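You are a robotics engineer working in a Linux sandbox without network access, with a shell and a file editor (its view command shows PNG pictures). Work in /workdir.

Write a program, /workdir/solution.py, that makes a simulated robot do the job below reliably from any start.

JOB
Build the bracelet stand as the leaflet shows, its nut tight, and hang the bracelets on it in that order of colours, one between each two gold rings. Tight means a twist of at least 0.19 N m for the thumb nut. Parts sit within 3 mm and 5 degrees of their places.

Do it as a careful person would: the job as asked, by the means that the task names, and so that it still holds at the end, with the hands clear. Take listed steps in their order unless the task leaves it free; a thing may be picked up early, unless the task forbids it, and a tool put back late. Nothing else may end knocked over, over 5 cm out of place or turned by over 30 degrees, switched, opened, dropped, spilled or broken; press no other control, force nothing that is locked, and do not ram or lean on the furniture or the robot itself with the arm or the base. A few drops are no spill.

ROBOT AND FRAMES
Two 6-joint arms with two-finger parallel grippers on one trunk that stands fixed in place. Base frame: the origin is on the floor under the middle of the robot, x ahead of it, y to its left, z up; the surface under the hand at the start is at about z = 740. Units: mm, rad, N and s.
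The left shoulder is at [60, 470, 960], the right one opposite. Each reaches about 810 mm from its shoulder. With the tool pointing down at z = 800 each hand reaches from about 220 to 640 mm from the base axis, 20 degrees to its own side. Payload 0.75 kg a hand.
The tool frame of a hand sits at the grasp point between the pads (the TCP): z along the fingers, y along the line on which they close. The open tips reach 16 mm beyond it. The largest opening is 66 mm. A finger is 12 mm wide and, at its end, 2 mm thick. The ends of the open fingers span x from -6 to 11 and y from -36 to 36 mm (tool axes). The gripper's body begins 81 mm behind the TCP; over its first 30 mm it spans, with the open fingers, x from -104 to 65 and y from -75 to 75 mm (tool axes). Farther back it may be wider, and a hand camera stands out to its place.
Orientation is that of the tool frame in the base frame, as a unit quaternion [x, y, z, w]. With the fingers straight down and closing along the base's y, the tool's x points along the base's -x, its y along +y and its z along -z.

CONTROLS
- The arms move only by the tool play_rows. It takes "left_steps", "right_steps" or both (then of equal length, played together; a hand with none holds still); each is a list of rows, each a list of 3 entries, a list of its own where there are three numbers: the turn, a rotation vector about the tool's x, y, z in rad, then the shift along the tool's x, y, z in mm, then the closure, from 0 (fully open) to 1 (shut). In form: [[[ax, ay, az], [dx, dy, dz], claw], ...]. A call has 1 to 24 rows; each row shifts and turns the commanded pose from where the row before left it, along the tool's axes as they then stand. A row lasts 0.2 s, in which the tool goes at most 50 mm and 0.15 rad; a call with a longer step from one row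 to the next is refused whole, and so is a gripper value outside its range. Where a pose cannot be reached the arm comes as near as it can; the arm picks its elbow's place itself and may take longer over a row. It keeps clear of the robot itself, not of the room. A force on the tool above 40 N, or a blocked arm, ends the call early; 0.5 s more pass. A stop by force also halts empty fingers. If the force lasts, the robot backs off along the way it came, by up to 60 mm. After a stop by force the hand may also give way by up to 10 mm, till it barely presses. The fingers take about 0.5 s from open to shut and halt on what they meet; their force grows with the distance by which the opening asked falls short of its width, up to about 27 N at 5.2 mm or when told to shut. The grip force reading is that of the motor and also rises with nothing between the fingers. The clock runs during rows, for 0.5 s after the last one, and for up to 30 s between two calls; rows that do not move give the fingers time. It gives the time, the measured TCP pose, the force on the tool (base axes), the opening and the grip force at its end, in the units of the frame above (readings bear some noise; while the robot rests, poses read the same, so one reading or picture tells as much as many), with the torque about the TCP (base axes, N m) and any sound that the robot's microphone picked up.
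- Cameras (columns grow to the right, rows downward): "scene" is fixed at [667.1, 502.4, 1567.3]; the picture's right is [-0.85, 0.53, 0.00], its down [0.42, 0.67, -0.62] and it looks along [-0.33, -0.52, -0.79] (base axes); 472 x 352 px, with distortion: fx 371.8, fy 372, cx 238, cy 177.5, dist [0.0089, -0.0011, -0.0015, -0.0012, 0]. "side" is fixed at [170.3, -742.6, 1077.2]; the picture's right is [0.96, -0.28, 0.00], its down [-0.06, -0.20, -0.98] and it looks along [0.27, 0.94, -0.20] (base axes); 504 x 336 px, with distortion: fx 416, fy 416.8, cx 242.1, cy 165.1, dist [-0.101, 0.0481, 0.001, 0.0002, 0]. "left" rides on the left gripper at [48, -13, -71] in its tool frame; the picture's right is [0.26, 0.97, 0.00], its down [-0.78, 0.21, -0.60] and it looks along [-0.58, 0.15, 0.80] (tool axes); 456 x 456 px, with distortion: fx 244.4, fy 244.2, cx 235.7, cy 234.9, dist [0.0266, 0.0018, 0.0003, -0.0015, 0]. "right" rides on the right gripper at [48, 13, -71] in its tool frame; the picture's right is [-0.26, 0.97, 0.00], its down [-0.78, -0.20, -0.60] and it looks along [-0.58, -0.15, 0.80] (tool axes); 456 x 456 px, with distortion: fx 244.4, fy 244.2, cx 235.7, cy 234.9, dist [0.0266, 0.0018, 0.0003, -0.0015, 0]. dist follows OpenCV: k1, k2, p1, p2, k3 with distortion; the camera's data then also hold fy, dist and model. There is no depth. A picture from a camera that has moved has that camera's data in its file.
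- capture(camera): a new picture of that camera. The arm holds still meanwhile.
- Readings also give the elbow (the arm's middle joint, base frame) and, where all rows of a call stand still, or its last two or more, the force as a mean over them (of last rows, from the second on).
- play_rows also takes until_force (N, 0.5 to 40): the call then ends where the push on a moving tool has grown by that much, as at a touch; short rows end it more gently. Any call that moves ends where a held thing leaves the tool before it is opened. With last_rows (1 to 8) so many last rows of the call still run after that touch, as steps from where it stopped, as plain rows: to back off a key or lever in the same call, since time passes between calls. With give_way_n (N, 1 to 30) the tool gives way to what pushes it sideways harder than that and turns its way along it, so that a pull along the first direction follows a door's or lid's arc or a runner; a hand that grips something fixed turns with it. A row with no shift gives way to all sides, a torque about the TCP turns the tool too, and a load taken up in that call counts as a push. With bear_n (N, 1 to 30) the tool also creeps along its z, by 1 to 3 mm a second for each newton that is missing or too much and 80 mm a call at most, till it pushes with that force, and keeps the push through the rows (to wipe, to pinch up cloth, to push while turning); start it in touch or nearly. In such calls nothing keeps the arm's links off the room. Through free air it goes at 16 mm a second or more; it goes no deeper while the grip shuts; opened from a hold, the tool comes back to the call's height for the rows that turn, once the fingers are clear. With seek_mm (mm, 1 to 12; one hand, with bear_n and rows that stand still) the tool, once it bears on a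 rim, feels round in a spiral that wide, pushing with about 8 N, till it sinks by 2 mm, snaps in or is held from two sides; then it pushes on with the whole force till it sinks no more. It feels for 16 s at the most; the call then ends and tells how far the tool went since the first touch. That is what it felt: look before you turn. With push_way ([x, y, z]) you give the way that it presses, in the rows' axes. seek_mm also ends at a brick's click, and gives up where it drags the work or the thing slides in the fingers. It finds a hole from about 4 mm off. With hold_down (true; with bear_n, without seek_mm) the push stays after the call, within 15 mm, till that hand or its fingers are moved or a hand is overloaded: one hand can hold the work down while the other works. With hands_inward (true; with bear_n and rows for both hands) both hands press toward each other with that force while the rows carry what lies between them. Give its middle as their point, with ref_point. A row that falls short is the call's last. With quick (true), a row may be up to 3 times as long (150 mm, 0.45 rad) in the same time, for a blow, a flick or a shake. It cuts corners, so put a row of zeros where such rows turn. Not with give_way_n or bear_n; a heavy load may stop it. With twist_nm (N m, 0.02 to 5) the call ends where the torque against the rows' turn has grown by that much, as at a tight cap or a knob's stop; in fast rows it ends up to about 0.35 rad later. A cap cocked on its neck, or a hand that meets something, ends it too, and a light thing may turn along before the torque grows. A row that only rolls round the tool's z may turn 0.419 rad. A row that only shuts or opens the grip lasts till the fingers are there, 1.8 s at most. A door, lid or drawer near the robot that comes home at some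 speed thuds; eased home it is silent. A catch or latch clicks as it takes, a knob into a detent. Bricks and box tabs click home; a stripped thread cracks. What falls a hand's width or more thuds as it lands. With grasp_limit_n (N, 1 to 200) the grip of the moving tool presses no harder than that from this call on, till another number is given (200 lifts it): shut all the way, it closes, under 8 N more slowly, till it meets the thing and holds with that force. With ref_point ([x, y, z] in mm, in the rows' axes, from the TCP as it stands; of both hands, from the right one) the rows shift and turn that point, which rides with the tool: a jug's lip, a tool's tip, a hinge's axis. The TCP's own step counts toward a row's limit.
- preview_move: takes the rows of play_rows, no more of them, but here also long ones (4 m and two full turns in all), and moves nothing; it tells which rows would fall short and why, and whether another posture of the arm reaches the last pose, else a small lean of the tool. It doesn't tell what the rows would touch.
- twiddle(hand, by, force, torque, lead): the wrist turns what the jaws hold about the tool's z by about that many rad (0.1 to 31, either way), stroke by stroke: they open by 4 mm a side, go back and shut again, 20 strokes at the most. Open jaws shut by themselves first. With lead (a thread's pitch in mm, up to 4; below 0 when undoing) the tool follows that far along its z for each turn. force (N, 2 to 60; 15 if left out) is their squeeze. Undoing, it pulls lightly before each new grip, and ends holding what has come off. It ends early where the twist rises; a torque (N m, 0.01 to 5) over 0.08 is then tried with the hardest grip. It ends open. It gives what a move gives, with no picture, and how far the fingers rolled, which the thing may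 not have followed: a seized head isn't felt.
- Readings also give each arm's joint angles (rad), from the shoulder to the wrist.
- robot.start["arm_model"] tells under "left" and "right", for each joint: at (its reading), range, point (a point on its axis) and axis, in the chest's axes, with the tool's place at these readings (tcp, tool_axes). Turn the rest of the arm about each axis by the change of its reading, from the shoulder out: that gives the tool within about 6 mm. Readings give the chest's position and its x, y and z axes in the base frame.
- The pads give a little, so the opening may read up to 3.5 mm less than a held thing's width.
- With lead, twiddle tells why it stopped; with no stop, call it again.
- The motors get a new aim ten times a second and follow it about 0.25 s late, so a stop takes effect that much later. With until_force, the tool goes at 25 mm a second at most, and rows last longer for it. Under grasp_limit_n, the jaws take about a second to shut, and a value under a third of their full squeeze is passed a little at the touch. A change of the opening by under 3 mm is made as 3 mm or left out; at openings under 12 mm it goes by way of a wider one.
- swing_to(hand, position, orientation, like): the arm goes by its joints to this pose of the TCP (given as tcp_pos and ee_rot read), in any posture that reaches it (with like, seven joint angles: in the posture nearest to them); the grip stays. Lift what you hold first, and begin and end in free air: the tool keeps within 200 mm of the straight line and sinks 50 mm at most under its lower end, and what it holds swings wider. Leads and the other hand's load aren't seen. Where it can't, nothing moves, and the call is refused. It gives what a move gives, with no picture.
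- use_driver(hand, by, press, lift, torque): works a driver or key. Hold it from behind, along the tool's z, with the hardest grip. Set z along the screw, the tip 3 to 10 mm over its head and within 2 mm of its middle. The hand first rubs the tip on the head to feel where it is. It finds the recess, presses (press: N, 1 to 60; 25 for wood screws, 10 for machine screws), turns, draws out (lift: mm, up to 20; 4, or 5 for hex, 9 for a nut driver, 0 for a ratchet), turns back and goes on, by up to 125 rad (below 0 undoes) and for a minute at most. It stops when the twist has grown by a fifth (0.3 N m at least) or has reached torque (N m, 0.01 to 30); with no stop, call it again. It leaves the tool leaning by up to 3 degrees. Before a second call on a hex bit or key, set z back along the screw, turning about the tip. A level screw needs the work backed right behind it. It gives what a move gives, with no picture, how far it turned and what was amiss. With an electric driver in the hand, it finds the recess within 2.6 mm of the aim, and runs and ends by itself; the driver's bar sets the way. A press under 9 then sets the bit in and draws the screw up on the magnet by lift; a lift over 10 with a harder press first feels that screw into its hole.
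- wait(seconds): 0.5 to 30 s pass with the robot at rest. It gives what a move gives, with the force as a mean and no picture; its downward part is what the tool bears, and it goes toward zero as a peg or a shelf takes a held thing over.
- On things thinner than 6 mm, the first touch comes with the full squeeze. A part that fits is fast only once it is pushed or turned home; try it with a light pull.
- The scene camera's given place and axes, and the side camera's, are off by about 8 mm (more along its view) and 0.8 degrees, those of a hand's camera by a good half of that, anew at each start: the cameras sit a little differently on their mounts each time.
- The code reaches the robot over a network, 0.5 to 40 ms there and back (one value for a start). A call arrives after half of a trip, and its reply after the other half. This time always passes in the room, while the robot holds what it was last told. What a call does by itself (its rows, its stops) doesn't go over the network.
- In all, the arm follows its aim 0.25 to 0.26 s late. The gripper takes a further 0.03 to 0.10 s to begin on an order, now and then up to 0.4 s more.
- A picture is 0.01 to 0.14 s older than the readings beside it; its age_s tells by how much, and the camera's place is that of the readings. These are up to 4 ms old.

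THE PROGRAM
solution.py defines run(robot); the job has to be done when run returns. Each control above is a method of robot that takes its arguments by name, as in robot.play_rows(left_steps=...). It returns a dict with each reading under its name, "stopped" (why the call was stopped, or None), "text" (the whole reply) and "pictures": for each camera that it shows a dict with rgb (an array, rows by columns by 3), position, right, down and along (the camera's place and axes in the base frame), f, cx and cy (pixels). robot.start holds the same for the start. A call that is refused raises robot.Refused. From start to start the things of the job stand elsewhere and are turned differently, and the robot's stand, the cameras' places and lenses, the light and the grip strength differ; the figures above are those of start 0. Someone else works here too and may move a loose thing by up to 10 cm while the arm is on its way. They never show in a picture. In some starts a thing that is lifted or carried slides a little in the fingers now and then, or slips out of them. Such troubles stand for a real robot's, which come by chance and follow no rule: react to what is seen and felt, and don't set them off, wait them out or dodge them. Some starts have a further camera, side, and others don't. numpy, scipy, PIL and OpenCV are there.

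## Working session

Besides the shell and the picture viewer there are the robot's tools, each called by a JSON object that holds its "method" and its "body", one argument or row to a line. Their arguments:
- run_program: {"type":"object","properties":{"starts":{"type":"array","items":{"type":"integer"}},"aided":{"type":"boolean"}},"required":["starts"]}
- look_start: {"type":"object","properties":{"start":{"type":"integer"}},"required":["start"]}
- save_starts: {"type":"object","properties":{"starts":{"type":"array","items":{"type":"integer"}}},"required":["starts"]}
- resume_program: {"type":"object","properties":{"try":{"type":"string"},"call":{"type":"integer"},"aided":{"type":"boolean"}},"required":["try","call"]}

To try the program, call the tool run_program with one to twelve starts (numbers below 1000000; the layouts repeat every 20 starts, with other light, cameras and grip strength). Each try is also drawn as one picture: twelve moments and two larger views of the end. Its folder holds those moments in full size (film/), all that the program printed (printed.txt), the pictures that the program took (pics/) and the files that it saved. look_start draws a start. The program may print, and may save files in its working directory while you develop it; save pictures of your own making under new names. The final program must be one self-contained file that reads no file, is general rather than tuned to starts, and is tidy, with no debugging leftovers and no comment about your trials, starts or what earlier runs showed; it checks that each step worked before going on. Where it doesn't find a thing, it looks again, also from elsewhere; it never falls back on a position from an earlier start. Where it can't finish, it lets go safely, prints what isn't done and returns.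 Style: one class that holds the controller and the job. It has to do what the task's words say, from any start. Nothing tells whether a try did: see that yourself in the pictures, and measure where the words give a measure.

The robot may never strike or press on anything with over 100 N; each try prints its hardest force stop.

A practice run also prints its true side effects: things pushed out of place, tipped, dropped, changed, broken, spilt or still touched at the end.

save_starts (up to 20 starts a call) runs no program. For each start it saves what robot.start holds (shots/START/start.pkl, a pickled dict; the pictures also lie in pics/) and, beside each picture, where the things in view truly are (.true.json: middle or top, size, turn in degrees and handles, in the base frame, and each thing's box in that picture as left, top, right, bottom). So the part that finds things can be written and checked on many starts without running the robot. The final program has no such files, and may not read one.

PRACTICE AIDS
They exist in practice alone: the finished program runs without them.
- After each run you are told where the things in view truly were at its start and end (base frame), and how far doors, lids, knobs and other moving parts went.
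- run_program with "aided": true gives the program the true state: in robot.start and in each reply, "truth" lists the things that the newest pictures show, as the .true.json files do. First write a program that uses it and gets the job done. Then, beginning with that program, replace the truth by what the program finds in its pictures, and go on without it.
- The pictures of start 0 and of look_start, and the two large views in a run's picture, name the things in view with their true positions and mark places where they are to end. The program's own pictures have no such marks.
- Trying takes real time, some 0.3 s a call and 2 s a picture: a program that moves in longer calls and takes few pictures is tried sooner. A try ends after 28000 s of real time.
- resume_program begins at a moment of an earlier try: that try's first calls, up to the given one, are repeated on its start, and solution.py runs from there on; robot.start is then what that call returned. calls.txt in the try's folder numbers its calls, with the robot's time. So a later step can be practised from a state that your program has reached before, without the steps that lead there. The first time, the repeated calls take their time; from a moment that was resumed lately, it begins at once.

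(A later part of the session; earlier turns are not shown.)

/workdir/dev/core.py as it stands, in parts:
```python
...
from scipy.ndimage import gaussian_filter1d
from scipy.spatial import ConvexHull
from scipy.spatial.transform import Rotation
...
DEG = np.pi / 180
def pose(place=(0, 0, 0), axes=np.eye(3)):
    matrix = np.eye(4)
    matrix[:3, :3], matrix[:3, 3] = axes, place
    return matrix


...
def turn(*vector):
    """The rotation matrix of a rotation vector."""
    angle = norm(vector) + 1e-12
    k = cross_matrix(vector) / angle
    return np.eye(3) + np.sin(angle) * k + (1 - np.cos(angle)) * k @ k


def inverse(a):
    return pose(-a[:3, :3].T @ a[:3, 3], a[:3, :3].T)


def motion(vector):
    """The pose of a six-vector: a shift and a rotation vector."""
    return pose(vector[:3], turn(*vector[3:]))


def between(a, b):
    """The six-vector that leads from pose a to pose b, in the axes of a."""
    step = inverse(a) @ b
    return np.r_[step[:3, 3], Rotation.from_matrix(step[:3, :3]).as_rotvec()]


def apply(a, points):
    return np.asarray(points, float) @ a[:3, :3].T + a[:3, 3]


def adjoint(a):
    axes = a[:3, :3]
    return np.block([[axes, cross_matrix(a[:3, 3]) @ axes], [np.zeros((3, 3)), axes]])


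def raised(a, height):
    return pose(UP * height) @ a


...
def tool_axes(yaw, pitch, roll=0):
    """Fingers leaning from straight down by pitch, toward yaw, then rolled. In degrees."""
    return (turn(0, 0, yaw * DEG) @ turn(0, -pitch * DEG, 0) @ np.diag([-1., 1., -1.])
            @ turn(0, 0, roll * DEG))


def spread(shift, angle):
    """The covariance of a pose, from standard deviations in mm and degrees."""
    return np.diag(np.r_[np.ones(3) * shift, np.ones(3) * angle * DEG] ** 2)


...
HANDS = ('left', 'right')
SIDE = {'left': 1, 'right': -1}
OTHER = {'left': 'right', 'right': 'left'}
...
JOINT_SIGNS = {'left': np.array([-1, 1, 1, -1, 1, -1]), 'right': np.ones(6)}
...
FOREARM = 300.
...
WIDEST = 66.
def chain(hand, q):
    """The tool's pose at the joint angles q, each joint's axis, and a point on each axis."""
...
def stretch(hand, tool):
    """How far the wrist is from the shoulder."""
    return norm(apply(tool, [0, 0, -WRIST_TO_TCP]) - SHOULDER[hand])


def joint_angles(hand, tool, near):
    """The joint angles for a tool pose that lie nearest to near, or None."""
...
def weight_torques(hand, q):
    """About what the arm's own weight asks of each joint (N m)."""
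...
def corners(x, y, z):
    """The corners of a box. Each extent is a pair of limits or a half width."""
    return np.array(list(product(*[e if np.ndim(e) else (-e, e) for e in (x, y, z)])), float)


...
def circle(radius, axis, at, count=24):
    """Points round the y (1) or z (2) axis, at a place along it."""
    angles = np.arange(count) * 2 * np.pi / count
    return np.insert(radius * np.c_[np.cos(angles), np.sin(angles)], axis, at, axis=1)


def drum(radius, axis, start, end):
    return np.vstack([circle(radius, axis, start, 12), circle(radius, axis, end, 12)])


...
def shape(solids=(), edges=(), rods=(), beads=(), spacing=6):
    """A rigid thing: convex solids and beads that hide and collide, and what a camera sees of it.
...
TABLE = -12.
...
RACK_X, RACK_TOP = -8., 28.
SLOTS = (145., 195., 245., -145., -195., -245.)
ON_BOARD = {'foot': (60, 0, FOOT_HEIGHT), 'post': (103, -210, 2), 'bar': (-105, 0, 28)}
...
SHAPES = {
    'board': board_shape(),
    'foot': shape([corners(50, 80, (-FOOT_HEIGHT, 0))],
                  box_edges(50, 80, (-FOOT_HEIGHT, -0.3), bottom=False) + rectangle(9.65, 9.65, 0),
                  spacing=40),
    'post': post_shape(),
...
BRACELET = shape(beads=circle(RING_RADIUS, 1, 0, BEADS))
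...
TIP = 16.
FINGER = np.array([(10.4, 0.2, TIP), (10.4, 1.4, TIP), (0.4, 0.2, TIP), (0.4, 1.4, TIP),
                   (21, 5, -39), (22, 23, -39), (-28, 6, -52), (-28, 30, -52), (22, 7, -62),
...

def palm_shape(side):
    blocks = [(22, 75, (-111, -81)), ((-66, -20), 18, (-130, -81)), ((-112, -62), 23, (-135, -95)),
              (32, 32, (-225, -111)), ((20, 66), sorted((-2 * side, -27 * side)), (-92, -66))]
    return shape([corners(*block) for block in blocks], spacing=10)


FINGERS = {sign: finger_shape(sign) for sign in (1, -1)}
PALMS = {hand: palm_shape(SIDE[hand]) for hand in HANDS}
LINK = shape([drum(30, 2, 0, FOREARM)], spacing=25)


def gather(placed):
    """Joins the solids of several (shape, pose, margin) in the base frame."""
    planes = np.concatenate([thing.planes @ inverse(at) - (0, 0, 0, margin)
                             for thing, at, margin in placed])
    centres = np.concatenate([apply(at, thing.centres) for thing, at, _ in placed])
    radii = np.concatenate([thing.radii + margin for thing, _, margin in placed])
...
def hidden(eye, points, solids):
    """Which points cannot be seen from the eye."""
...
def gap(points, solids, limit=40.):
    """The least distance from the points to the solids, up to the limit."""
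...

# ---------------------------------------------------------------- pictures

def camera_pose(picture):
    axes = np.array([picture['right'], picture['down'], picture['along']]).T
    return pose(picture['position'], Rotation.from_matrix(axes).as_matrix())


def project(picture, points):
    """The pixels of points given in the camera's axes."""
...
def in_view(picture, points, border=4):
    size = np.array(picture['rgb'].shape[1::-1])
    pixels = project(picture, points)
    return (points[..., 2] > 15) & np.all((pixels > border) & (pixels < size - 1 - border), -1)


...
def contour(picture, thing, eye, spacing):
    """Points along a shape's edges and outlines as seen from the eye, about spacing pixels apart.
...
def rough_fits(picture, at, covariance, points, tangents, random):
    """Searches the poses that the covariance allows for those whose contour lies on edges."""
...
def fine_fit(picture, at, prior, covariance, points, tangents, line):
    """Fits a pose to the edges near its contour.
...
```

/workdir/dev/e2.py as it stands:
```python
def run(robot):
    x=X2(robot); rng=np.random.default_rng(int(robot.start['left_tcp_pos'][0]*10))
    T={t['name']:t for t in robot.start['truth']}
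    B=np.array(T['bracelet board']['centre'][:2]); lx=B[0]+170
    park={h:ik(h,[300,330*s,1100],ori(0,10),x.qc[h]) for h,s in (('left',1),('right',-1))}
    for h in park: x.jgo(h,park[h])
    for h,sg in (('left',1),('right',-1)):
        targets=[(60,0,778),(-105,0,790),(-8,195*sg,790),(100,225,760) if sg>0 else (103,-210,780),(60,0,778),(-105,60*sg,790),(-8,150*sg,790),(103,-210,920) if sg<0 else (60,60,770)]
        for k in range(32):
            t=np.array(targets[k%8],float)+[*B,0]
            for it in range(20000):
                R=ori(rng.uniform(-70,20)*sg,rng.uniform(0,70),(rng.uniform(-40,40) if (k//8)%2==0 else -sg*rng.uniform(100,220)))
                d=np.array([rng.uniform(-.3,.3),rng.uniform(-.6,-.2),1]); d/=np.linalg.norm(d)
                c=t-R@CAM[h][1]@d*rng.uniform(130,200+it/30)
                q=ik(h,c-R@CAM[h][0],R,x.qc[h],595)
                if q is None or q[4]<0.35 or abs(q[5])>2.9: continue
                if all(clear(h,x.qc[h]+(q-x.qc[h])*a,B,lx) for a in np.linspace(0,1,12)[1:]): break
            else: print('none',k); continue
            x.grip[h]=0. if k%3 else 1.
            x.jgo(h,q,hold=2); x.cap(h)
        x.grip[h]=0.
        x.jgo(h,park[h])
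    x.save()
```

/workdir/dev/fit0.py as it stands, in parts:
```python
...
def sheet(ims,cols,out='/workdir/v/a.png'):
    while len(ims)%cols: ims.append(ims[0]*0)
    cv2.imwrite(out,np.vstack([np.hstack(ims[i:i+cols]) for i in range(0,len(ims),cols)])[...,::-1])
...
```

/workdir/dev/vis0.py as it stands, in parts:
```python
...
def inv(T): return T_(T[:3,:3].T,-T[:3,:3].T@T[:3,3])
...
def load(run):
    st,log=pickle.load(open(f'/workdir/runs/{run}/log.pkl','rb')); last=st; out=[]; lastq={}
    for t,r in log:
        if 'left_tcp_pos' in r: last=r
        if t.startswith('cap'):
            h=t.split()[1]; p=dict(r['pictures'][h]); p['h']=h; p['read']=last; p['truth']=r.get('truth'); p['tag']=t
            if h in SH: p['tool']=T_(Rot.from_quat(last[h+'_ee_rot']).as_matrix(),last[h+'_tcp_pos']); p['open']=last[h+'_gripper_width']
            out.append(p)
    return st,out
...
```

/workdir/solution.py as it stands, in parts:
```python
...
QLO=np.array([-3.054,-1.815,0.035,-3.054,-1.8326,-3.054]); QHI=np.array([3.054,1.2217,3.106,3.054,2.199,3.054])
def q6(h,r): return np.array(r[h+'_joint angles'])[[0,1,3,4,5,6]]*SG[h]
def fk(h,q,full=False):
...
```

View /workdir/v/a.png

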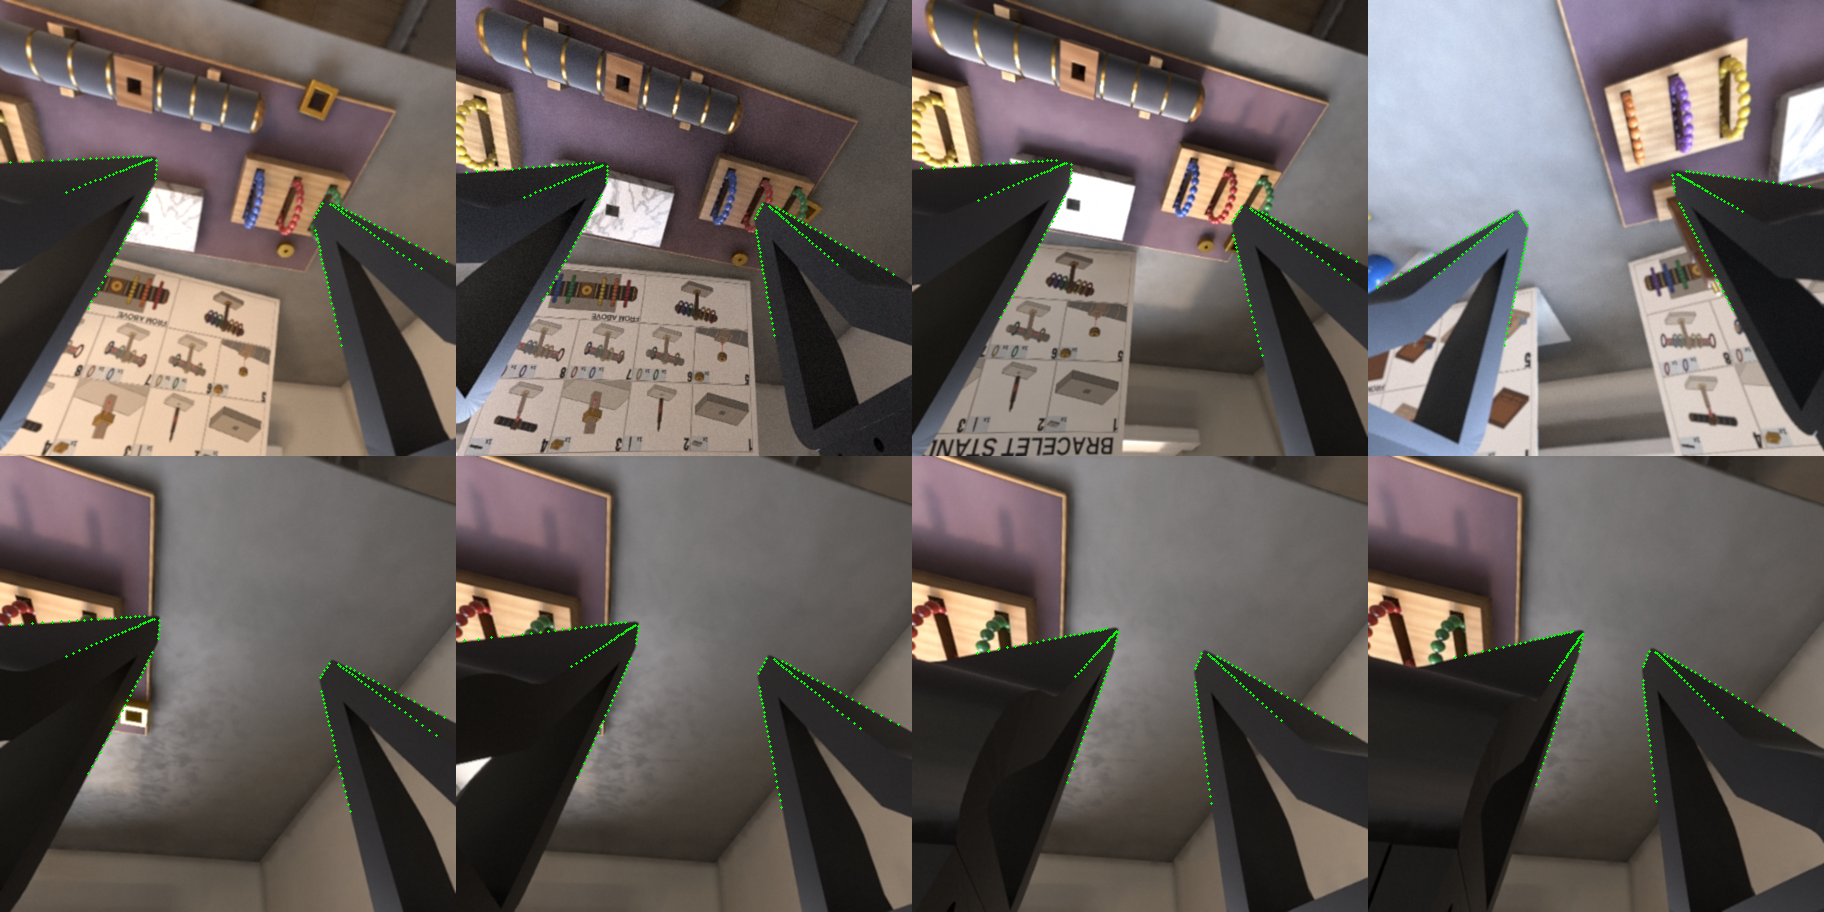

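```bash
cd /workdir/src && python3 - <<'E'
s=open('a_geometry.py').read()
a=s.index("FINGER = np.array"); b=s.index("def palm_shape")
s=s[:a]+'''PAD_X = 4.
FINGER = np.array([(9, -0.1, TIP), (9, 1.6, TIP), (-1, -0.1, TIP), (-1, 1.6, TIP),
                   (19.1, 5.2, -35), (19.1, 24, -35), (-19.2, 4.9, -35), (-19.2, 24, -35),
                   (22, 7.5, -62), (22, 30, -52), (-27, 6.5, -55), (-27, 30, -55)])


def finger_shape(sign):
    points = FINGER * (1, sign, 1)
    knuckle = drum(9.5, 1, 5 * sign, 28 * sign) + (21, 0, -51.5)
    carriage = corners(21, sorted((6 * sign, 29 * sign)), (-81, -55))
    return shape([points[:8], points[4:], knuckle, carriage], points[[(0, 2), (1, 5), (2, 6)]],
                 spacing=4)


'''.replace("points[[(0, 2), (1, 5), (2, 6)]]","points[[[0, 2], [1, 5], [2, 6]]]")+s[b:]
s=s.replace('''LINK = shape([drum(30, 2, 0, FOREARM)], spacing=25)
''','''LINK = shape([drum(30, 2, 0, FOREARM)], spacing=25)
SPREAD_FINGERS = np.array([(1, 1, 1), (1, -1, 1)])

# What else there is to keep clear of, in the board's axes: the table and the leaflet's place.
SURROUNDINGS = shape([corners((-230, 600), 900, (TABLE - 60, TABLE)),
                      np.vstack([corners((195, 400), 310, (TABLE, TABLE)),
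                                 corners((250, 400), 310, (260, 260))])], spacing=400)
''').replace("SPREAD_FINGERS = np.array([(1, 1, 1), (1, -1, 1)])\n","")
open('a_geometry.py','w').write(s)
E
cat > c_core.py <<'E'
# ---------------------------------------------------------------- the job

# How far each joint rests from its aim (mrad): a steady part and its growth with the weight's
# torque, then the play that friction leaves to either side, and its growth.
JOINT_LAG = np.array([(0, 0, 2.2, 0), (-9, 2.2, 2.9, 1.4), (-1, 0, 3, 1.0),
                      (0, 0, 2.2, 0), (1, 0, 2.7, 0), (0, 0, 2, 0)]) / 1000
NEUTRAL = np.array([0, 0, 0, 0, 0.6, 0])


class Mishap(Exception):
    """Something did not go as planned."""


class StandBuilder:
    """Holds the controller and the job."""

    def __init__(self, robot):
        self.robot, self.reading = robot, robot.start
        self.random = np.random.default_rng(1)
        self.value, self.parent, self.slot, self.shapes = {}, {}, {}, {}
        self.covariance = np.zeros((0, 0))
        self.aim, self.opening, self.lag, self.lag_doubt = {}, {}, {}, {}
        for hand in HANDS:
            self.aim[hand], self.opening[hand] = self.read_pose(hand), WIDEST
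            self.lag[hand] = JOINT_LAG.copy()
            self.lag_doubt[hand] = np.tile(np.diag([3e-3, 5e-4, 1e-3, 3e-4]) ** 2, (6, 1, 1))
            self.add(hand + ' zero', np.zeros(6), np.diag(np.array([1.5, 1.5, 1.5, 3, 2.5, 2.5]) * DEG) ** 2)
            self.add(hand + ' sag', np.zeros(6), np.diag(np.array([.01, .2, .3, 1, 1, 1]) * DEG) ** 2)
            self.add(hand + ' sway', np.zeros(6), SWAY)
            mount = inverse(self.read_pose(hand)) @ camera_pose(robot.start['pictures'][hand])
            self.add(hand + ' camera', mount, spread(4.5, 0.35), hand)

    # ------------------------------------------------------------ where things are
    # One Kalman filter holds the errors of both arms' joints, the cameras' mounts and the pose of
    # every part, each in the axes of what carries it.

    def add(self, name, value, covariance, parent=None, thing=None):
        if name not in self.slot:
            self.slot[name] = slice(len(self.covariance), len(self.covariance) + 6)
            self.covariance = np.pad(self.covariance, (0, 6))
        slot = self.slot[name]
        self.covariance[slot], self.covariance[:, slot] = 0, 0
        self.covariance[slot, slot] = covariance
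        self.value[name], self.parent[name] = value, parent
        if thing:
            self.shapes[name] = thing

    def read_pose(self, hand):
        return pose(self.reading[hand + '_tcp_pos'],
                    Rotation.from_quat(self.reading[hand + '_ee_rot']).as_matrix())

    def read_joints(self, hand):
        return np.delete(self.reading[hand + '_joint angles'], 2) * JOINT_SIGNS[hand]

    def width(self, hand):
        return self.reading[hand + '_gripper_width']

    def joint_error(self, hand, q):
        return (self.value[hand + ' zero'] + self.value[hand + ' sway']
                + self.value[hand + ' sag'] * weight_torques(hand, q))

    def joints(self, hand):
        """The true joint angles, as far as they are known."""
        q = self.read_joints(hand)
        return q + self.joint_error(hand, q)

    def where(self, name):
        """The pose of a hand, a camera or a part in the base frame."""
        if name is None:
            return np.eye(4)
        if name in HANDS:
            return chain(name, self.joints(name))[0]
        return self.where(self.parent[name]) @ self.value[name]

    def sensitivity(self, name):
        """How the state moves a thing, as twists in the base frame."""
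        if name in self.parent:
            twists = self.sensitivity(self.parent[name])
            twists[:, self.slot[name]] += adjoint(self.where(name))
            return twists
        twists = np.zeros((6, len(self.covariance)))
        if name in HANDS:
            q = self.joints(name)
            _, axes, points = chain(name, q)
            screws = np.c_[np.cross(points, axes), axes].T
            twists[:, self.slot[name + ' zero']] = twists[:, self.slot[name + ' sway']] = screws
            twists[:, self.slot[name + ' sag']] = screws * weight_torques(name, q)
        return twists

    def relative(self, name, base):
        """The pose of a thing in the axes of base, and how the state moves it in its own axes."""
        at = self.where(name)
        return (inverse(self.where(base)) @ at,
                adjoint(inverse(at)) @ (self.sensitivity(name) - self.sensitivity(base)))

    def doubt(self, name, base):
        rows = self.relative(name, base)[1]
        return rows @ self.covariance @ rows.T

    def attach(self, name, parent):
        """From now on the thing moves with the parent."""
        step = np.eye(len(self.covariance))
        self.value[name], step[self.slot[name]] = self.relative(name, parent)
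        self.covariance, self.parent[name] = step @ self.covariance @ step.T, parent

    def loosen(self, name, covariance):
        self.covariance[self.slot[name], self.slot[name]] += covariance

    def update(self, rows, information, gradient):
        shared = self.covariance @ rows.T
        gain = shared @ np.linalg.inv(np.eye(6) + information @ rows @ shared)
        self.covariance -= gain @ information @ shared.T
        self.covariance = (self.covariance + self.covariance.T) / 2
        change = gain @ gradient
        for name, slot in self.slot.items():
            value = self.value[name]
            self.value[name] = value + change[slot] if value.ndim == 1 else value @ motion(change[slot])

    def declare(self, name, base, at, covariance):
        """Takes in that a thing must be at a pose in the axes of base."""
        now, rows = self.relative(name, base)
        information = np.linalg.inv(covariance)
        self.update(rows, information, information @ between(now, at))

    def held(self, hand):
        return [name for name in self.shapes if self.parent[name] == hand]

    def arm(self, hand, q=None, opening=None):
        """The shapes of an arm with their poses: two fingers, the palm, the forearm."""
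        tool, axes, points = chain(hand, self.joints(hand) if q is None else q)
        half = (self.width(hand) if opening is None else opening) / 2
        forearm = pose(points[2], np.c_[np.cross(axes[2], axes[3]), axes[2], axes[3]])
        return [(FINGERS[sign], tool @ pose((0, sign * half, 0))) for sign in (1, -1)] + [
            (PALMS[hand], tool), (LINK, forearm)]

    # ------------------------------------------------------------ seeing

    def screen(self, name, camera):
        """The solids that may hide a thing from a camera, grown a little where they are others."""
        placed = [(thing, self.where(other), -0.35 if other == name else 0.3)
                  for other, thing in self.shapes.items()]
        for hand in HANDS:
            own = hand == self.parent[camera]
            placed += [(thing, at, 0.7 if own else 2.) for thing, at in self.arm(hand)[:2 if own else 4]]
        return gather(placed)

    def visible_contour(self, picture, name, at, solids):
        """The contour points of a thing that the picture shows, if its pose in the camera is at."""
        points, tangents, line = contour(picture, self.shapes[name], inverse(at)[:3, 3], 5)
        keep = np.flatnonzero(in_view(picture, apply(at, points)))
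        camera = self.where(picture['camera'])
        own = inverse(at) @ inverse(camera)
        keep = keep[~hidden(camera[:3, 3], apply(inverse(own), points[keep]), solids)]
        return points[keep], tangents[keep], line[keep]

    def fit(self, picture, name, slack):
        """Fits a thing to a picture, allowing for it to have moved by the slack."""
        camera = picture['camera']
        prior, rows = self.relative(name, camera)
        covariance = rows @ self.covariance @ rows.T + slack + spread(0.1, 0.05)
        solids = self.screen(name, camera)
        points, tangents, line = self.visible_contour(picture, name, prior, solids)
        if len(points) < 15:
            return None
        fits = []
        some = self.random.permutation(len(points))[:250]
        rough = rough_fits(picture, prior, covariance, points[some], tangents[some], self.random)
        for start in (prior, rough):
            own = self.value[name]
            self.value[name] = own @ inverse(prior) @ start
            seen = self.visible_contour(picture, name, start, self.screen(name, camera))
            self.value[name] = own
            if len(seen[0]) >= 15:
                fits.append(fine_fit(picture, start, prior, covariance, *seen))
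        return max(fits, key=lambda fit: fit.share - 0.03 * (fit is not fits[0]))

    def track(self, picture, name, slack=np.zeros((6, 6))):
        """Corrects the estimate by what a picture shows of a thing. Tells whether it was found,
        or None where it is not in view."""
        fit = self.fit(picture, name, slack)
        self.note_fit(picture, name, fit)
        if fit is None:
            return None
        if fit.share < 0.42:
            return False
        rows = self.relative(name, picture['camera'])[1]
        covariance = rows @ self.covariance @ rows.T
        surprise = self.surprise(fit, covariance) - self.surprise(fit, covariance + slack)
        fit.surprise = surprise
        if surprise > 12:
            self.loosen(name, slack)
        self.update(rows, fit.information, fit.gradient)
        return True

    @staticmethod
    def surprise(fit, covariance):
        """Twice the negative log likelihood of a fit under a prior, but for a constant."""
        blend = np.eye(6) + fit.information @ covariance
        return np.linalg.slogdet(blend)[1] - fit.gradient @ covariance @ np.linalg.solve(blend, fit.gradient)

    def note_fit(self, picture, name, fit):
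        pass

    def find_fingers(self, picture):
        """Tells from the fingers' edges how the camera sits on its hand."""
        hand = self.parent[picture['camera']]
        prior, rows = self.relative(hand, picture['camera'])
        covariance = rows @ self.covariance @ rows.T
        thing = SimpleNamespace(rods=[], beads=[], edges=np.concatenate(
            [FINGERS[sign].edges + (0, sign * self.width(hand) / 2, 0) for sign in (1, -1)]))
        points, tangents, line = contour(picture, thing, inverse(prior)[:3, 3], 6)
        keep = in_view(picture, apply(prior, points), 20)
        points, tangents, line = points[keep], tangents[keep], line[keep]
        fits = [fine_fit(picture, rough_fits(picture, prior, covariance, points, tangents, self.random),
                         prior, covariance, points, tangents, line) for _ in range(3)]
        fit = max(fits, key=lambda fit: fit.share)
        self.note_fit(picture, 'fingers', fit)
        if fit.share > 0.6:
            self.update(rows, fit.information / 2, fit.gradient / 2)
        return fit.share > 0.6

    def capture(self, camera):
        return dict(self.robot.capture(camera=camera)['pictures'][camera], camera=camera + ' camera')

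    def look(self, hand, **slack):
        """Takes a picture and tracks the board, what stands still, and the parts named, which may
        have moved by their slack. Tells for each whether it was found."""
        picture = self.capture(hand)
        for name in ('board', 'foot'):
            if name not in slack:
                self.track(picture, name)
        return {name: self.track(picture, name, slack[name]) for name in slack}

    # ------------------------------------------------------------ moving

    def play(self, hand, rows, **options):
        before = self.read_joints(hand)
        self.reading = self.robot.play_rows(**{hand + '_steps': rows}, **options)
        kept = 0.95 * np.exp(-norm(self.read_joints(hand) - before) / 0.5)
        slot = self.slot[hand + ' sway']
        self.value[hand + ' sway'] *= kept
        self.covariance[slot] *= kept
        self.covariance[:, slot] *= kept
        self.loosen(hand + ' sway', SWAY * (1 - kept ** 2))
        self.loosen(hand + ' zero', SWAY * (1 - kept ** 2) * 0.02)
        if self.reading['stopped']:
            self.aim[hand] = self.read_pose(hand)
            raise Mishap(self.reading['stopped'])

    def lag_terms(self, hand, q, way):
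        torque = weight_torques(hand, q)
        return np.c_[np.ones(6), torque, -way, -way * abs(torque)]

    def follow(self, hand, path, free=True, **options):
        """Leads an arm along a path of true joint angles, aiming past the joints' sag and play.

        After a move in free air, it learns from where the arm came to rest."""
        q = start = self.read_joints(hand)
        aimed = joint_angles(hand, self.aim[hand], q)
        steady, back = ((self.lag_terms(hand, q, np.full(6, way)) * self.lag[hand]).sum(1) for way in (0, -1))
        way = np.zeros(6) if aimed is None else np.clip((steady + aimed - q) / (back - steady), -1, 1)
        rows, closure, aim = [], 1 - self.opening[hand] / WIDEST, self.aim[hand]
        for true in path:
            last, q = q, true - self.joint_error(hand, true)
            way = np.clip(way + (q - last) / 0.0015, -1, 1)
            terms = self.lag_terms(hand, q, way)
            aimed = q - (terms * self.lag[hand]).sum(1)
            goal = chain(hand, aimed)[0]
            step = between(aim, goal)
            for left in range(int(max(norm(step[:3]) / 48, norm(step[3:]) / 0.145)) + 1, 0, -1):
                step = between(aim, goal) / left
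                rows.append([step[3:].round(4).tolist(), step[:3].round(1).tolist(), closure])
                aim = aim @ motion(rows[-1][1] + rows[-1][0])
        rows += [[[0, 0, 0], [0, 0, 0], closure]] * 2
        for first in range(0, len(rows), 24):
            self.play(hand, rows[first:first + 24], **options)
        self.aim[hand] = aim
        error = self.read_joints(hand) - q
        if free and abs(error).max() < 0.06:
            self.learn_lag(hand, terms, error, abs(way) == 1, norm(q - start))
        return error

    def learn_lag(self, hand, terms, error, slid, distance):
        doubt = self.lag_doubt[hand]
        doubt[:, 0, 0] += 0.003 ** 2 * min(distance, 1) + 0.0004 ** 2
        shared = np.einsum('jab,jb->ja', doubt, terms)
        gain = shared * (slid / ((shared * terms).sum(1) + 0.0022 ** 2))[:, None]
        self.lag[hand] += gain * error[:, None]
        doubt -= gain[:, :, None] * shared[:, None, :]

    @staticmethod
    def eased(steps):
        """Shares of a way that start and end gently, none more than 1 / steps from the last."""
        count = int(np.ceil(steps * 1.3)) + 1
        speed = np.minimum(np.sin(np.pi * (np.arange(count) + 0.5) / count), 0.6)
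        return np.cumsum(speed) / speed.sum()

    def straight(self, hand, start, goal, q, step=10.):
        """The joint path on which the tool goes straight from one pose to another, or None."""
        way, path = between(start, goal), []
        for share in self.eased(max(norm(way[:3]), 250 * norm(way[3:])) / step):
            last, q = q, joint_angles(hand, start @ motion(way * share), q)
            if q is None or abs(q - last).max() > 0.5:
                return None
            path.append(q)
        return path

    def move(self, hand, *goals, step=10., **options):
        """Moves the tool on straight lines through poses."""
        path, start = [self.joints(hand)], self.where(hand)
        for goal in goals:
            leg = self.straight(hand, start, goal, path[-1], step)
            if leg is None:
                raise Mishap('a place is out of reach')
            path, start = path + leg, goal
        return self.follow(hand, path[1:], **options)

    def set_opening(self, hand, opening, **options):
        self.opening[hand] = opening
        self.play(hand, [[[0, 0, 0], [0, 0, 0], 1 - opening / WIDEST]] * 3, **options)

    def obstacles(self, hand, but=()):
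        """The solids that an arm and its load have to keep clear of."""
        placed = [(thing, self.where(name), 0) for name, thing in self.shapes.items()
                  if self.parent[name] != hand and name not in but]
        if OTHER[hand] not in but:
            placed += [(thing, at, 3) for thing, at in self.arm(OTHER[hand])]
        return gather(placed + [(SURROUNDINGS, self.where('board'), 0)])

    def room(self, hand, q, solids, opening=None, loaded=True):
        """How far an arm at the joint angles q keeps from the solids."""
        parts = self.arm(hand, q, opening)
        if loaded:
            parts += [(self.shapes[name], parts[2][1] @ self.value[name]) for name in self.held(hand)]
        clouds = [apply(at, thing.points) for thing, at in parts]
        return min(min(gap(points, solids) for points in clouds), clouds[2][:, 0].min() - 130)

    def posture(self, hand, tool):
        return joint_angles(hand, tool, NEUTRAL)

    def travel(self, hand, goal, margin=16.):
        """Takes the tool to a pose through free air, round what is in the way."""
        solids, start = self.obstacles(hand), self.where(hand)
        nodes = [self.joints(hand), self.posture(hand, goal)]
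        if nodes[1] is None:
            raise Mishap('a place is out of reach')
        rooms = [self.room(hand, q, solids) for q in nodes]
        stops = [raised(end @ pose((0, 0, -back)), up) for end in (start, goal)
                 for back, up in ((50, 0), (0, 50), (70, 70), (160, 40), (60, 160), (160, 160))]
        stops += [pose((x, y * SIDE[hand], z), tool_axes(-20 * SIDE[hand], 35)) for x, y, z in
                  ((330, 330, 1080), (350, 160, 1090), (480, 280, 1080), (300, 200, 950))]
        nodes += [q for q in (self.posture(hand, stop) for stop in stops) if q is not None]
        lengths = norm((np.array(nodes)[:, None] - nodes) * (600, 600, 450, 100, 200, 80), axis=2)
        costs, checked = lengths + 60, set()

        def clear(a, b):
            for share in self.random.permutation(np.linspace(0, 1, int(lengths[a, b] / 18) + 2)):
                ends = [rooms[k] - 2 + 0.1 * lengths[a, b] * far
                        for k, far in ((a, share), (b, 1 - share)) if k < 2]
                if self.room(hand, nodes[a] + share * (nodes[b] - nodes[a]), solids) < min([margin] + ends):
                    return False
            return True

        while True:
            previous = dijkstra(costs, indices=1, return_predecessors=True)[1]
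            if previous[0] < 0:
                raise Mishap('there is no free way')
            legs = [(0, previous[0])]
            while legs[-1][1] != 1:
                legs.append((legs[-1][1], previous[legs[-1][1]]))
            blocked = next((leg for leg in legs if leg not in checked and not clear(*leg)), None)
            if blocked is None:
                break
            checked.update(legs[:legs.index(blocked)])
            costs[blocked] = costs[blocked[::-1]] = np.inf
        self.follow(hand, [nodes[a] + share * (nodes[b] - nodes[a]) for a, b in legs
                           for share in self.eased(lengths[a, b] / 38)])

    def park(self, hand):
        self.travel(hand, pose((300, 340 * SIDE[hand], 1060), tool_axes(-20 * SIDE[hand], 25)))

    def viewpoint(self, hand, target, heading, dip, distance, but=()):
        """A free tool pose from which the hand's camera sees the target points, if there is one.

        The line of sight should run toward heading and down by dip, in degrees."""
        solids, mount = self.obstacles(hand), self.value[hand + ' camera']
        screen = [(thing, self.where(name), -1.) for name, thing in self.shapes.items() if name not in but]
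        screen += [(thing, at, 0) for thing, at in self.arm(OTHER[hand])]
        picture, centre = self.robot.start['pictures'][hand], np.mean(target, axis=0)
        options = product((0, -12, 12, -25, 25, -45, 45), (0, 10, -10, 22), (1, 1.25, 1.6), (14, 24, 46, 58),
                          (0, -20, 20))
        for dh, dd, far, off, sideways in sorted(options, key=lambda o: (
                abs(o[0]) + abs(o[1]) + 50 * o[2] + abs(o[4]) / 2 + abs(o[3] - 16) / 8)):
            sight = tool_axes(heading + dh, 90 - dip - dd)
            axes = sight @ turn(-sideways * DEG, 0, 0) @ turn(0, off * DEG, 0)
            eye = centre - sight[:, 2] * distance * far
            tool = pose(eye - axes @ mount[:3, 3], axes)
            q = self.posture(hand, tool)
            if q is None or abs(q[4]) < 0.15 or stretch(hand, tool) > 596 \
                    or not in_view(picture, apply(inverse(tool @ mount), target), 25).all():
                continue
            fingers = [(thing, at, 3) for thing, at in self.arm(hand, q)[:2]]
            if not hidden(eye, target, gather(screen + fingers)).any() and self.room(hand, q, solids) > 18:
                return tool
        return None

    def view(self, hand, target, heading, dip, distance, **slack):
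        """Goes and looks at points from a direction."""
        tool = self.viewpoint(hand, np.reshape(target, (-1, 3)), heading, dip, distance, but=slack)
        if tool is None:
            return dict.fromkeys(slack)
        self.travel(hand, tool)
        return self.look(hand, **slack)

E
sed -i 's/^from scipy.spatial import ConvexHull/from scipy.sparse.csgraph import dijkstra\nfrom scipy.spatial import ConvexHull/' a_geometry.py
sed -i 's/^NEUTRAL = np.array(\[0, 0, 0, 0, 0.6, 0\])/&\nSWAY = np.diag([1.2e-3, 1.2e-3, 1.5e-3, 2.5e-3, 2.5e-3, 2.5e-3]) ** 2/' c_core.py
cat > /workdir/dev/debug.py <<'E'

# ---- development only
import pickle, time, traceback, os
np.set_printoptions(linewidth=200,suppress=True,precision=1)
def overlay(b,picture,fits):
    im=picture['rgb'].copy(); im=cv2.resize(im,None,fx=2,fy=2,interpolation=cv2.INTER_CUBIC); y=14
    for name,fit in fits:
        if name!='fingers' and name in b.shapes:
            at=b.relative(name,picture['camera'])[0]
            P=b.visible_contour(picture,name,at,b.screen(name,picture['camera']))[0]
            for u in project(picture,apply(at,P))*2+.5: cv2.circle(im,(int(round(u[0])),int(round(u[1]))),1,(0,255,0) if fit and fit.share>.42 else (255,0,0),-1)
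        if fit: cv2.putText(im,'%s %.2f n%d s%.0f'%(name,fit.share,fit.count,getattr(fit,'surprise',0)),(4,y),0,.55,(255,255,0),1); y+=18
    return im
class Debug(StandBuilder):
    def __init__(s,robot):
        s.n=0; s.fits=[]; s.pic=None; s.truth={}; s.moves=[]; s.t0=time.process_time(); s.keep=True
        super().__init__(robot)
        for o in robot.start.get('truth',[]): s.truth[o['name']]=o
    def say(s,*a): print('[%6.1f]'%s.reading['clock'],*a)
    def note_fit(s,picture,name,fit): s.fits.append((name,fit))
    def state(s): return pickle.dumps({k:v for k,v in s.__dict__.items() if k not in('robot','fits','pic','moves','shapes','reading')}|{'names':list(s.shapes),'reading':{k:v for k,v in s.reading.items() if k!='pictures'}})
    def flush(s):
        if s.pic is not None:
            cv2.imwrite('o%03d.jpg'%s.n,overlay(s,s.pic,s.fits)[...,::-1])
            s.say('  pic',s.n,s.pic['camera'][:5],' '.join('%s:%.2f/%d/%.0f'%(n,f.share,f.count,getattr(f,'surprise',0)) for n,f in s.fits if f))
        s.pic=None; s.fits=[]
    def capture(s,camera):
        s.flush(); r=s.robot.capture(camera=camera); s.n+=1
        s.pic=dict(r['pictures'][camera],camera=camera+' camera'); s.truths=r.get('truth') or []
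        for o in s.truths: s.truth[o['name']]=o
        if s.keep: pickle.dump((dict(s.pic),s.state(),s.truths),open('p%03d.pkl'%s.n,'wb'))
        return s.pic
    def look(s,hand,**k):
        r=super().look(hand,**k); s.flush(); return r
    def play(s,hand,rows,**o):
        s.flush()
        try: super().play(hand,rows,**o)
        finally:
            t=s.reading['text']
            for line in t.split('\n'):
                if not line.startswith(('left','right','clock','chest')): s.say('  TEXT',line)
    def follow(s,hand,path,**o):
        e=super().follow(hand,path,**o); q=s.read_joints(hand); d=chain(hand,q)[0][:3,3]-chain(hand,q-e)[0][:3,3]
        s.moves.append((hand,q,e,o)); s.say('  move',hand[0],len(path),s.where(hand)[:3,3].round(),'e',(e*1000).round(),d,'F',s.reading[hand+'_force']); return e
    def cheat(s):
        B=np.array(s.truth['bracelet board']['centre']); s.add('board',pose((B[0],B[1],752)),spread((3,3,1),(.1,.1,.5)),None,SHAPES['board'])
        for n,p in ON_BOARD.items(): s.add(n,pose(p),spread((1,1,.2),(.3,.3,1)),'board',SHAPES[n])
        for n,t in (('sleeve','square sleeve'),('nut','thumb nut')):
            o=s.truth[t]; s.add(n,inverse(s.where('board'))@pose(o['centre'],turn(0,0,o['yaw']*DEG)),spread((2,2,.5),(1,1,3)),'board',SHAPES[n])
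        for n,y in zip(('blue','red','green','yellow','purple','orange'),SLOTS): s.add(n,pose((RACK_X,y,40)),spread((1.5,1,1),(3,8,2)),'board',BRACELET)
    def show(s,*names,base='board'):
        for n in names: s.say(n,'in',base,np.round(between(np.eye(4),s.relative(n,base)[0])/[1,1,1,DEG,DEG,DEG],2).tolist(),'sd',np.round(np.sqrt(np.diag(s.doubt(n,base)))/[1,1,1,DEG,DEG,DEG],2).tolist())
def restore(path,cls=None):
    pic,state,truth=pickle.load(open(path,'rb')); d=pickle.loads(state); b=object.__new__(cls or Debug); b.__dict__.update(d)
    b.shapes={n:SHAPES.get(n,BRACELET) for n in d['names']}; b.fits=[]; b.pic=None; b.truths=truth
    return b,pic
E
cat > /workdir/dev/b.sh <<'E'
#!/bin/sh
# b.sh experiment.py : builds solution.py from the sources, the debug class and an experiment
cd /workdir
cat src/a_*.py src/b_*.py src/c_*.py $(ls src/[d-y]_*.py 2>/dev/null) dev/debug.py > dev/core.py
[ -n "$1" ] && cat dev/core.py dev/$1 > solution.py
exit 0
E
chmod +x /workdir/dev/b.sh; /workdir/dev/b.sh; cd /workdir/dev; cat > f2.py <<'E'
from core import *
import vis0,fit0,sys
for run in sys.argv[1:]:
    st,Q=vis0.load(run)
    b=Debug(SimpleNamespace(start=st)); b.keep=False
    for p in Q:
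        for o in p['truth'] or []: b.truth[o['name']]=o
    b.cheat()
    for h in HANDS: b.find_fingers(dict(st['pictures'][h],camera=h+' camera'))
    print([(n,round(f.share,2)) for n,f in b.fits]); ims=[]; t0=time.time(); S={}
    for i,p in enumerate(Q):
        h=p['h']; b.robot.play_rows=lambda **k:p['read']; b.fits=[]; StandBuilder.play(b,h,[]); pic=dict(p,camera=h+' camera'); 
        for n in b.shapes: b.track(pic,n)
        for n,f in b.fits:
            if f: S.setdefault(n,[]).append(f.share)
        if i%4==0: print(i,h,' '.join('%s:%.2f/%d'%(n,f.share,f.count) for n,f in b.fits if f),(b.value[h+' sway']*1000).round())
        ims.append(overlay(b,pic,b.fits))
    print('time per picture',(time.time()-t0)/len(Q))
    b.show('board',base=None); b.show(*[n for n in b.shapes if n!='board'])
    for h in HANDS: print(h,(b.value[h+' zero']/DEG).round(2).tolist(),(b.value[h+' sag']/DEG).round(2).tolist())
    for n in S: print(n,np.percentile(S[n],[5,25,50,75]).round(2).tolist())
fit0.sheet([ims[i] for i in (2,3,9,40)],2)
E
python3 f2.py 004_start6
```

```text
[('fingers', np.float64(0.91)), ('fingers', np.float64(0.92))]
0 left board:0.56/28 foot:0.45/39 yellow:0.20/8 purple:0.17/4 orange:0.25/5 [ 0.  0.  0. -0. -0.  0.]
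4 left board:0.53/61 foot:0.38/42 post:0.65/51 sleeve:0.28/11 [ 1.  2.  2.  6.  2. -4.]
8 left board:0.69/66 foot:0.30/26 bar:0.53/93 yellow:0.47/10 [ 1. -0.  0.  2. -3. -2.]
12 left board:0.99/21 foot:0.53/50 [-0. -2. -1.  2.  1.  1.]
16 left board:0.81/36 foot:0.87/66 [-1.  1.  1. -0.  2.  3.]
20 left board:0.77/65 foot:0.64/68 sleeve:0.24/8 yellow:0.26/12 [-2. -1.  1.  3.  1. -1.]
24 left board:0.98/23 foot:0.66/69 [ 0. -1. -0.  2.  0. -0.]
28 left board:0.70/133 foot:0.77/86 bar:0.57/36 blue:0.28/28 red:0.29/29 green:0.25/25 [-1.  1.  2.  0. -2. -1.]
32 right board:0.76/91 foot:0.80/91 blue:0.36/22 red:0.30/12 green:0.43/12 [-0.  0.  0.  0.  0. -0.]
36 right board:0.78/103 foot:0.86/83 post:0.60/13 sleeve:0.44/11 yellow:0.30/27 purple:0.46/14 [ 1.  0.  0. -1. -0. -2.]
40 right board:0.62/69 foot:0.77/90 bar:0.50/88 [ 3. -1.  1.  2.  3. -1.]
44 right board:0.63/110 foot:0.79/68 post:0.53/15 bar:0.43/32 sleeve:0.45/17 blue:0.23/23 red:0.34/16 yellow:0.19/4 [ 1. -0.  0.  1.  2. -1.]
48 right board:0.73/99 foot:0.73/76 sleeve:0.09/2 blue:0.31/23 red:0.26/9 yellow:0.09/3 [-0.  1. -0.  1. -2.  0.]
52 right board:0.71/56 foot:0.73/72 post:0.61/16 sleeve:0.26/9 yellow:0.38/10 [-0. -0.  0. -0. -2. -1.]
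56 right board:0.70/91 foot:0.90/111 blue:0.32/24 yellow:0.15/3 [-0.  0.  2.  3.  2. -2.]
60 right board:0.61/171 foot:0.59/44 bar:0.61/89 sleeve:0.14/4 blue:0.34/21 red:0.35/19 green:0.17/10 yellow:0.17/15 purple:0.34/16 orange:0.24/14 [ 2. -0. -0.  4.  1. -2.]
time per picture 0.23686755821108818
[ 291.2] board in None [432.28, 85.82, 749.82, -0.15, 0.15, -0.16] sd [0.43, 0.38, 0.4, 0.03, 0.05, 0.03]
[ 291.2] foot in board [60.18, -0.09, 25.89, 0.05, 0.0, 0.01] sd [0.04, 0.03, 0.05, 0.04, 0.05, 0.03]
[ 291.2] post in board [102.96, -210.04, 2.15, -0.05, 0.03, -0.03] sd [0.11, 0.08, 0.08, 0.04, 0.06, 0.22]
[ 291.2] bar in board [-105.01, -0.0, 28.4, -0.06, 0.21, 0.02] sd [0.02, 0.02, 0.04, 0.02, 0.07, 0.01]
[ 291.2] sleeve in board [146.65, -115.72, 2.34, -0.23, -0.43, -93.07] sd [0.17, 0.32, 0.35, 0.73, 0.75, 0.75]
[ 291.2] nut in board [100.15, 225.35, 7.63, -0.2, -2.45, 89.95] sd [0.1, 0.11, 0.14, 0.43, 0.51, 2.97]
[ 291.2] blue in board [-7.72, 144.74, 38.55, 1.75, 8.16, 0.4] sd [0.29, 0.13, 0.18, 0.45, 0.23, 0.24]
[ 291.2] red in board [-8.13, 194.61, 38.31, -0.79, 7.35, 1.04] sd [0.8, 0.16, 0.38, 0.36, 0.45, 0.24]
[ 291.2] green in board [-8.94, 244.88, 39.21, -0.87, 7.55, -0.66] sd [0.26, 0.2, 0.17, 0.43, 0.23, 0.24]
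[ 291.2] yellow in board [-8.5, -144.82, 40.09, -1.94, 8.52, 0.7] sd [0.12, 0.14, 0.18, 0.44, 0.31, 0.25]
[ 291.2] purple in board [-7.63, -194.67, 39.55, -2.51, 9.43, -0.5] sd [0.89, 0.75, 0.65, 1.16, 0.7, 1.21]
[ 291.2] orange in board [-8.73, -245.56, 39.99, 0.09, 3.07, 0.9] sd [0.26, 0.83, 0.71, 1.38, 0.54, 1.38]
left [-0.79, 0.37, -0.07, 2.54, -0.13, -0.51] [0.0, -0.04, 0.17, 0.31, -0.5, -0.49]
right [-0.7, -0.37, 0.86, 2.42, 0.25, -1.24] [0.0, 0.0, -0.02, -0.35, -0.33, -0.15]
board [0.53, 0.63, 0.72, 0.77]
foot [0.39, 0.57, 0.75, 0.82]
yellow [0.13, 0.17, 0.22, 0.34]
purple [0.23, 0.28, 0.34, 0.37]
orange [0.22, 0.3, 0.34, 0.38]
post [0.53, 0.57, 0.6, 0.69]
bar [0.41, 0.53, 0.57, 0.62]
sleeve [0.09, 0.16, 0.23, 0.29]
blue [0.25, 0.28, 0.32, 0.35]
nut [0.44, 0.54, 0.6, 0.63]
red [0.26, 0.27, 0.3, 0.35]
green [0.23, 0.3, 0.35, 0.38]
```

```bash
cd /workdir/dev; cat > f3.py <<'E'
from core import *
import vis0,fit0,sys
st,Q=vis0.load('004_start3')
b=Debug(SimpleNamespace(start=st)); b.keep=False
for p in Q:
    for o in p['truth'] or []: b.truth[o['name']]=o
b.cheat(); snaps=[]
for h in HANDS: b.find_fingers(dict(st['pictures'][h],camera=h+' camera'))
for i,p in enumerate(Q):
    h=p['h']; b.robot.play_rows=lambda **k:p['read']; StandBuilder.play(b,h,[]); pic=dict(p,camera=h+' camera'); b.fits=[]
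    for n in ('board','foot','post','bar','sleeve','nut'): b.track(pic,n)
    pickle.dump(({k:v for k,v in pic.items() if k not in('strength','linear')},b.state(),[]),open('/tmp/s3_%02d.pkl'%i,'wb'))
    for n in ('blue','red','green','yellow','purple','orange'):
        at=b.relative(n,pic['camera'])[0]; P=b.visible_contour(pic,n,at,b.screen(n,pic['camera']))[0]
        if len(P)>70: snaps.append((at[2,3],i,n,len(P),project(pic,at[:3,3])))
snaps.sort(key=lambda s:-s[3]/s[0]); ims=[]
for z,i,n,c,u in snaps[:8]:
    print(z,i,n,c); ims.append(cv2.resize(cv2.getRectSubPix(Q[i]['rgb'],(200,200),tuple(map(float,u))),None,fx=2,fy=2,interpolation=cv2.INTER_CUBIC))
fit0.sheet(ims,4)
for N,R,r in [(17,32.5,5),(18,32.5,5),(19,32.5,5),(20,32.5,5),(21,32.5,5),(22,32.5,4.8),(20,32.5,4.7),(20,33,4.8)]:
    import core; core.BEAD_RADIUS=r; sh=[]
    for z,i,n,c,u in snaps[:10]:
        bb,pic=restore('/tmp/s3_%02d.pkl'%i); bb.shapes[n]=shape(beads=circle(R,1,0,N)); f=bb.fit(pic,n,spread(1,3)); sh.append(f.share)
    print(N,R,r,np.round(sh,2).tolist())
E
python3 f3.py
```

```text
136.58088842574395 54 yellow 99
130.1954486466645 22 green 88
133.1884228885947 18 red 86
138.59382110112335 34 purple 89
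128.7903611731129 50 orange 82
144.7384167581324 18 green 92
130.16098967425648 62 yellow 82
141.76974630426525 26 red 89
17 32.5 5 [0.17, 0.42, 0.39, 0.33, 0.22, 0.39, 0.16, 0.36, 0.19, 0.18]
18 32.5 5 [0.19, 0.4, 0.38, 0.44, 0.28, 0.4, 0.12, 0.42, 0.21, 0.19]
19 32.5 5 [0.31, 0.52, 0.48, 0.6, 0.28, 0.43, 0.13, 0.51, 0.29, 0.15]
20 32.5 5 [0.5, 0.43, 0.6, 0.48, 0.27, 0.54, 0.15, 0.55, 0.54, 0.15]
21 32.5 5 [0.22, 0.44, 0.47, 0.33, 0.27, 0.42, 0.14, 0.43, 0.41, 0.15]
22 32.5 4.8 [0.29, 0.3, 0.33, 0.37, 0.28, 0.34, 0.07, 0.37, 0.3, 0.15]
20 32.5 4.7 [0.31, 0.54, 0.54, 0.33, 0.26, 0.6, 0.15, 0.67, 0.59, 0.12]
20 33 4.8 [0.39, 0.6, 0.58, 0.63, 0.29, 0.63, 0.15, 0.65, 0.38, 0.1]
```

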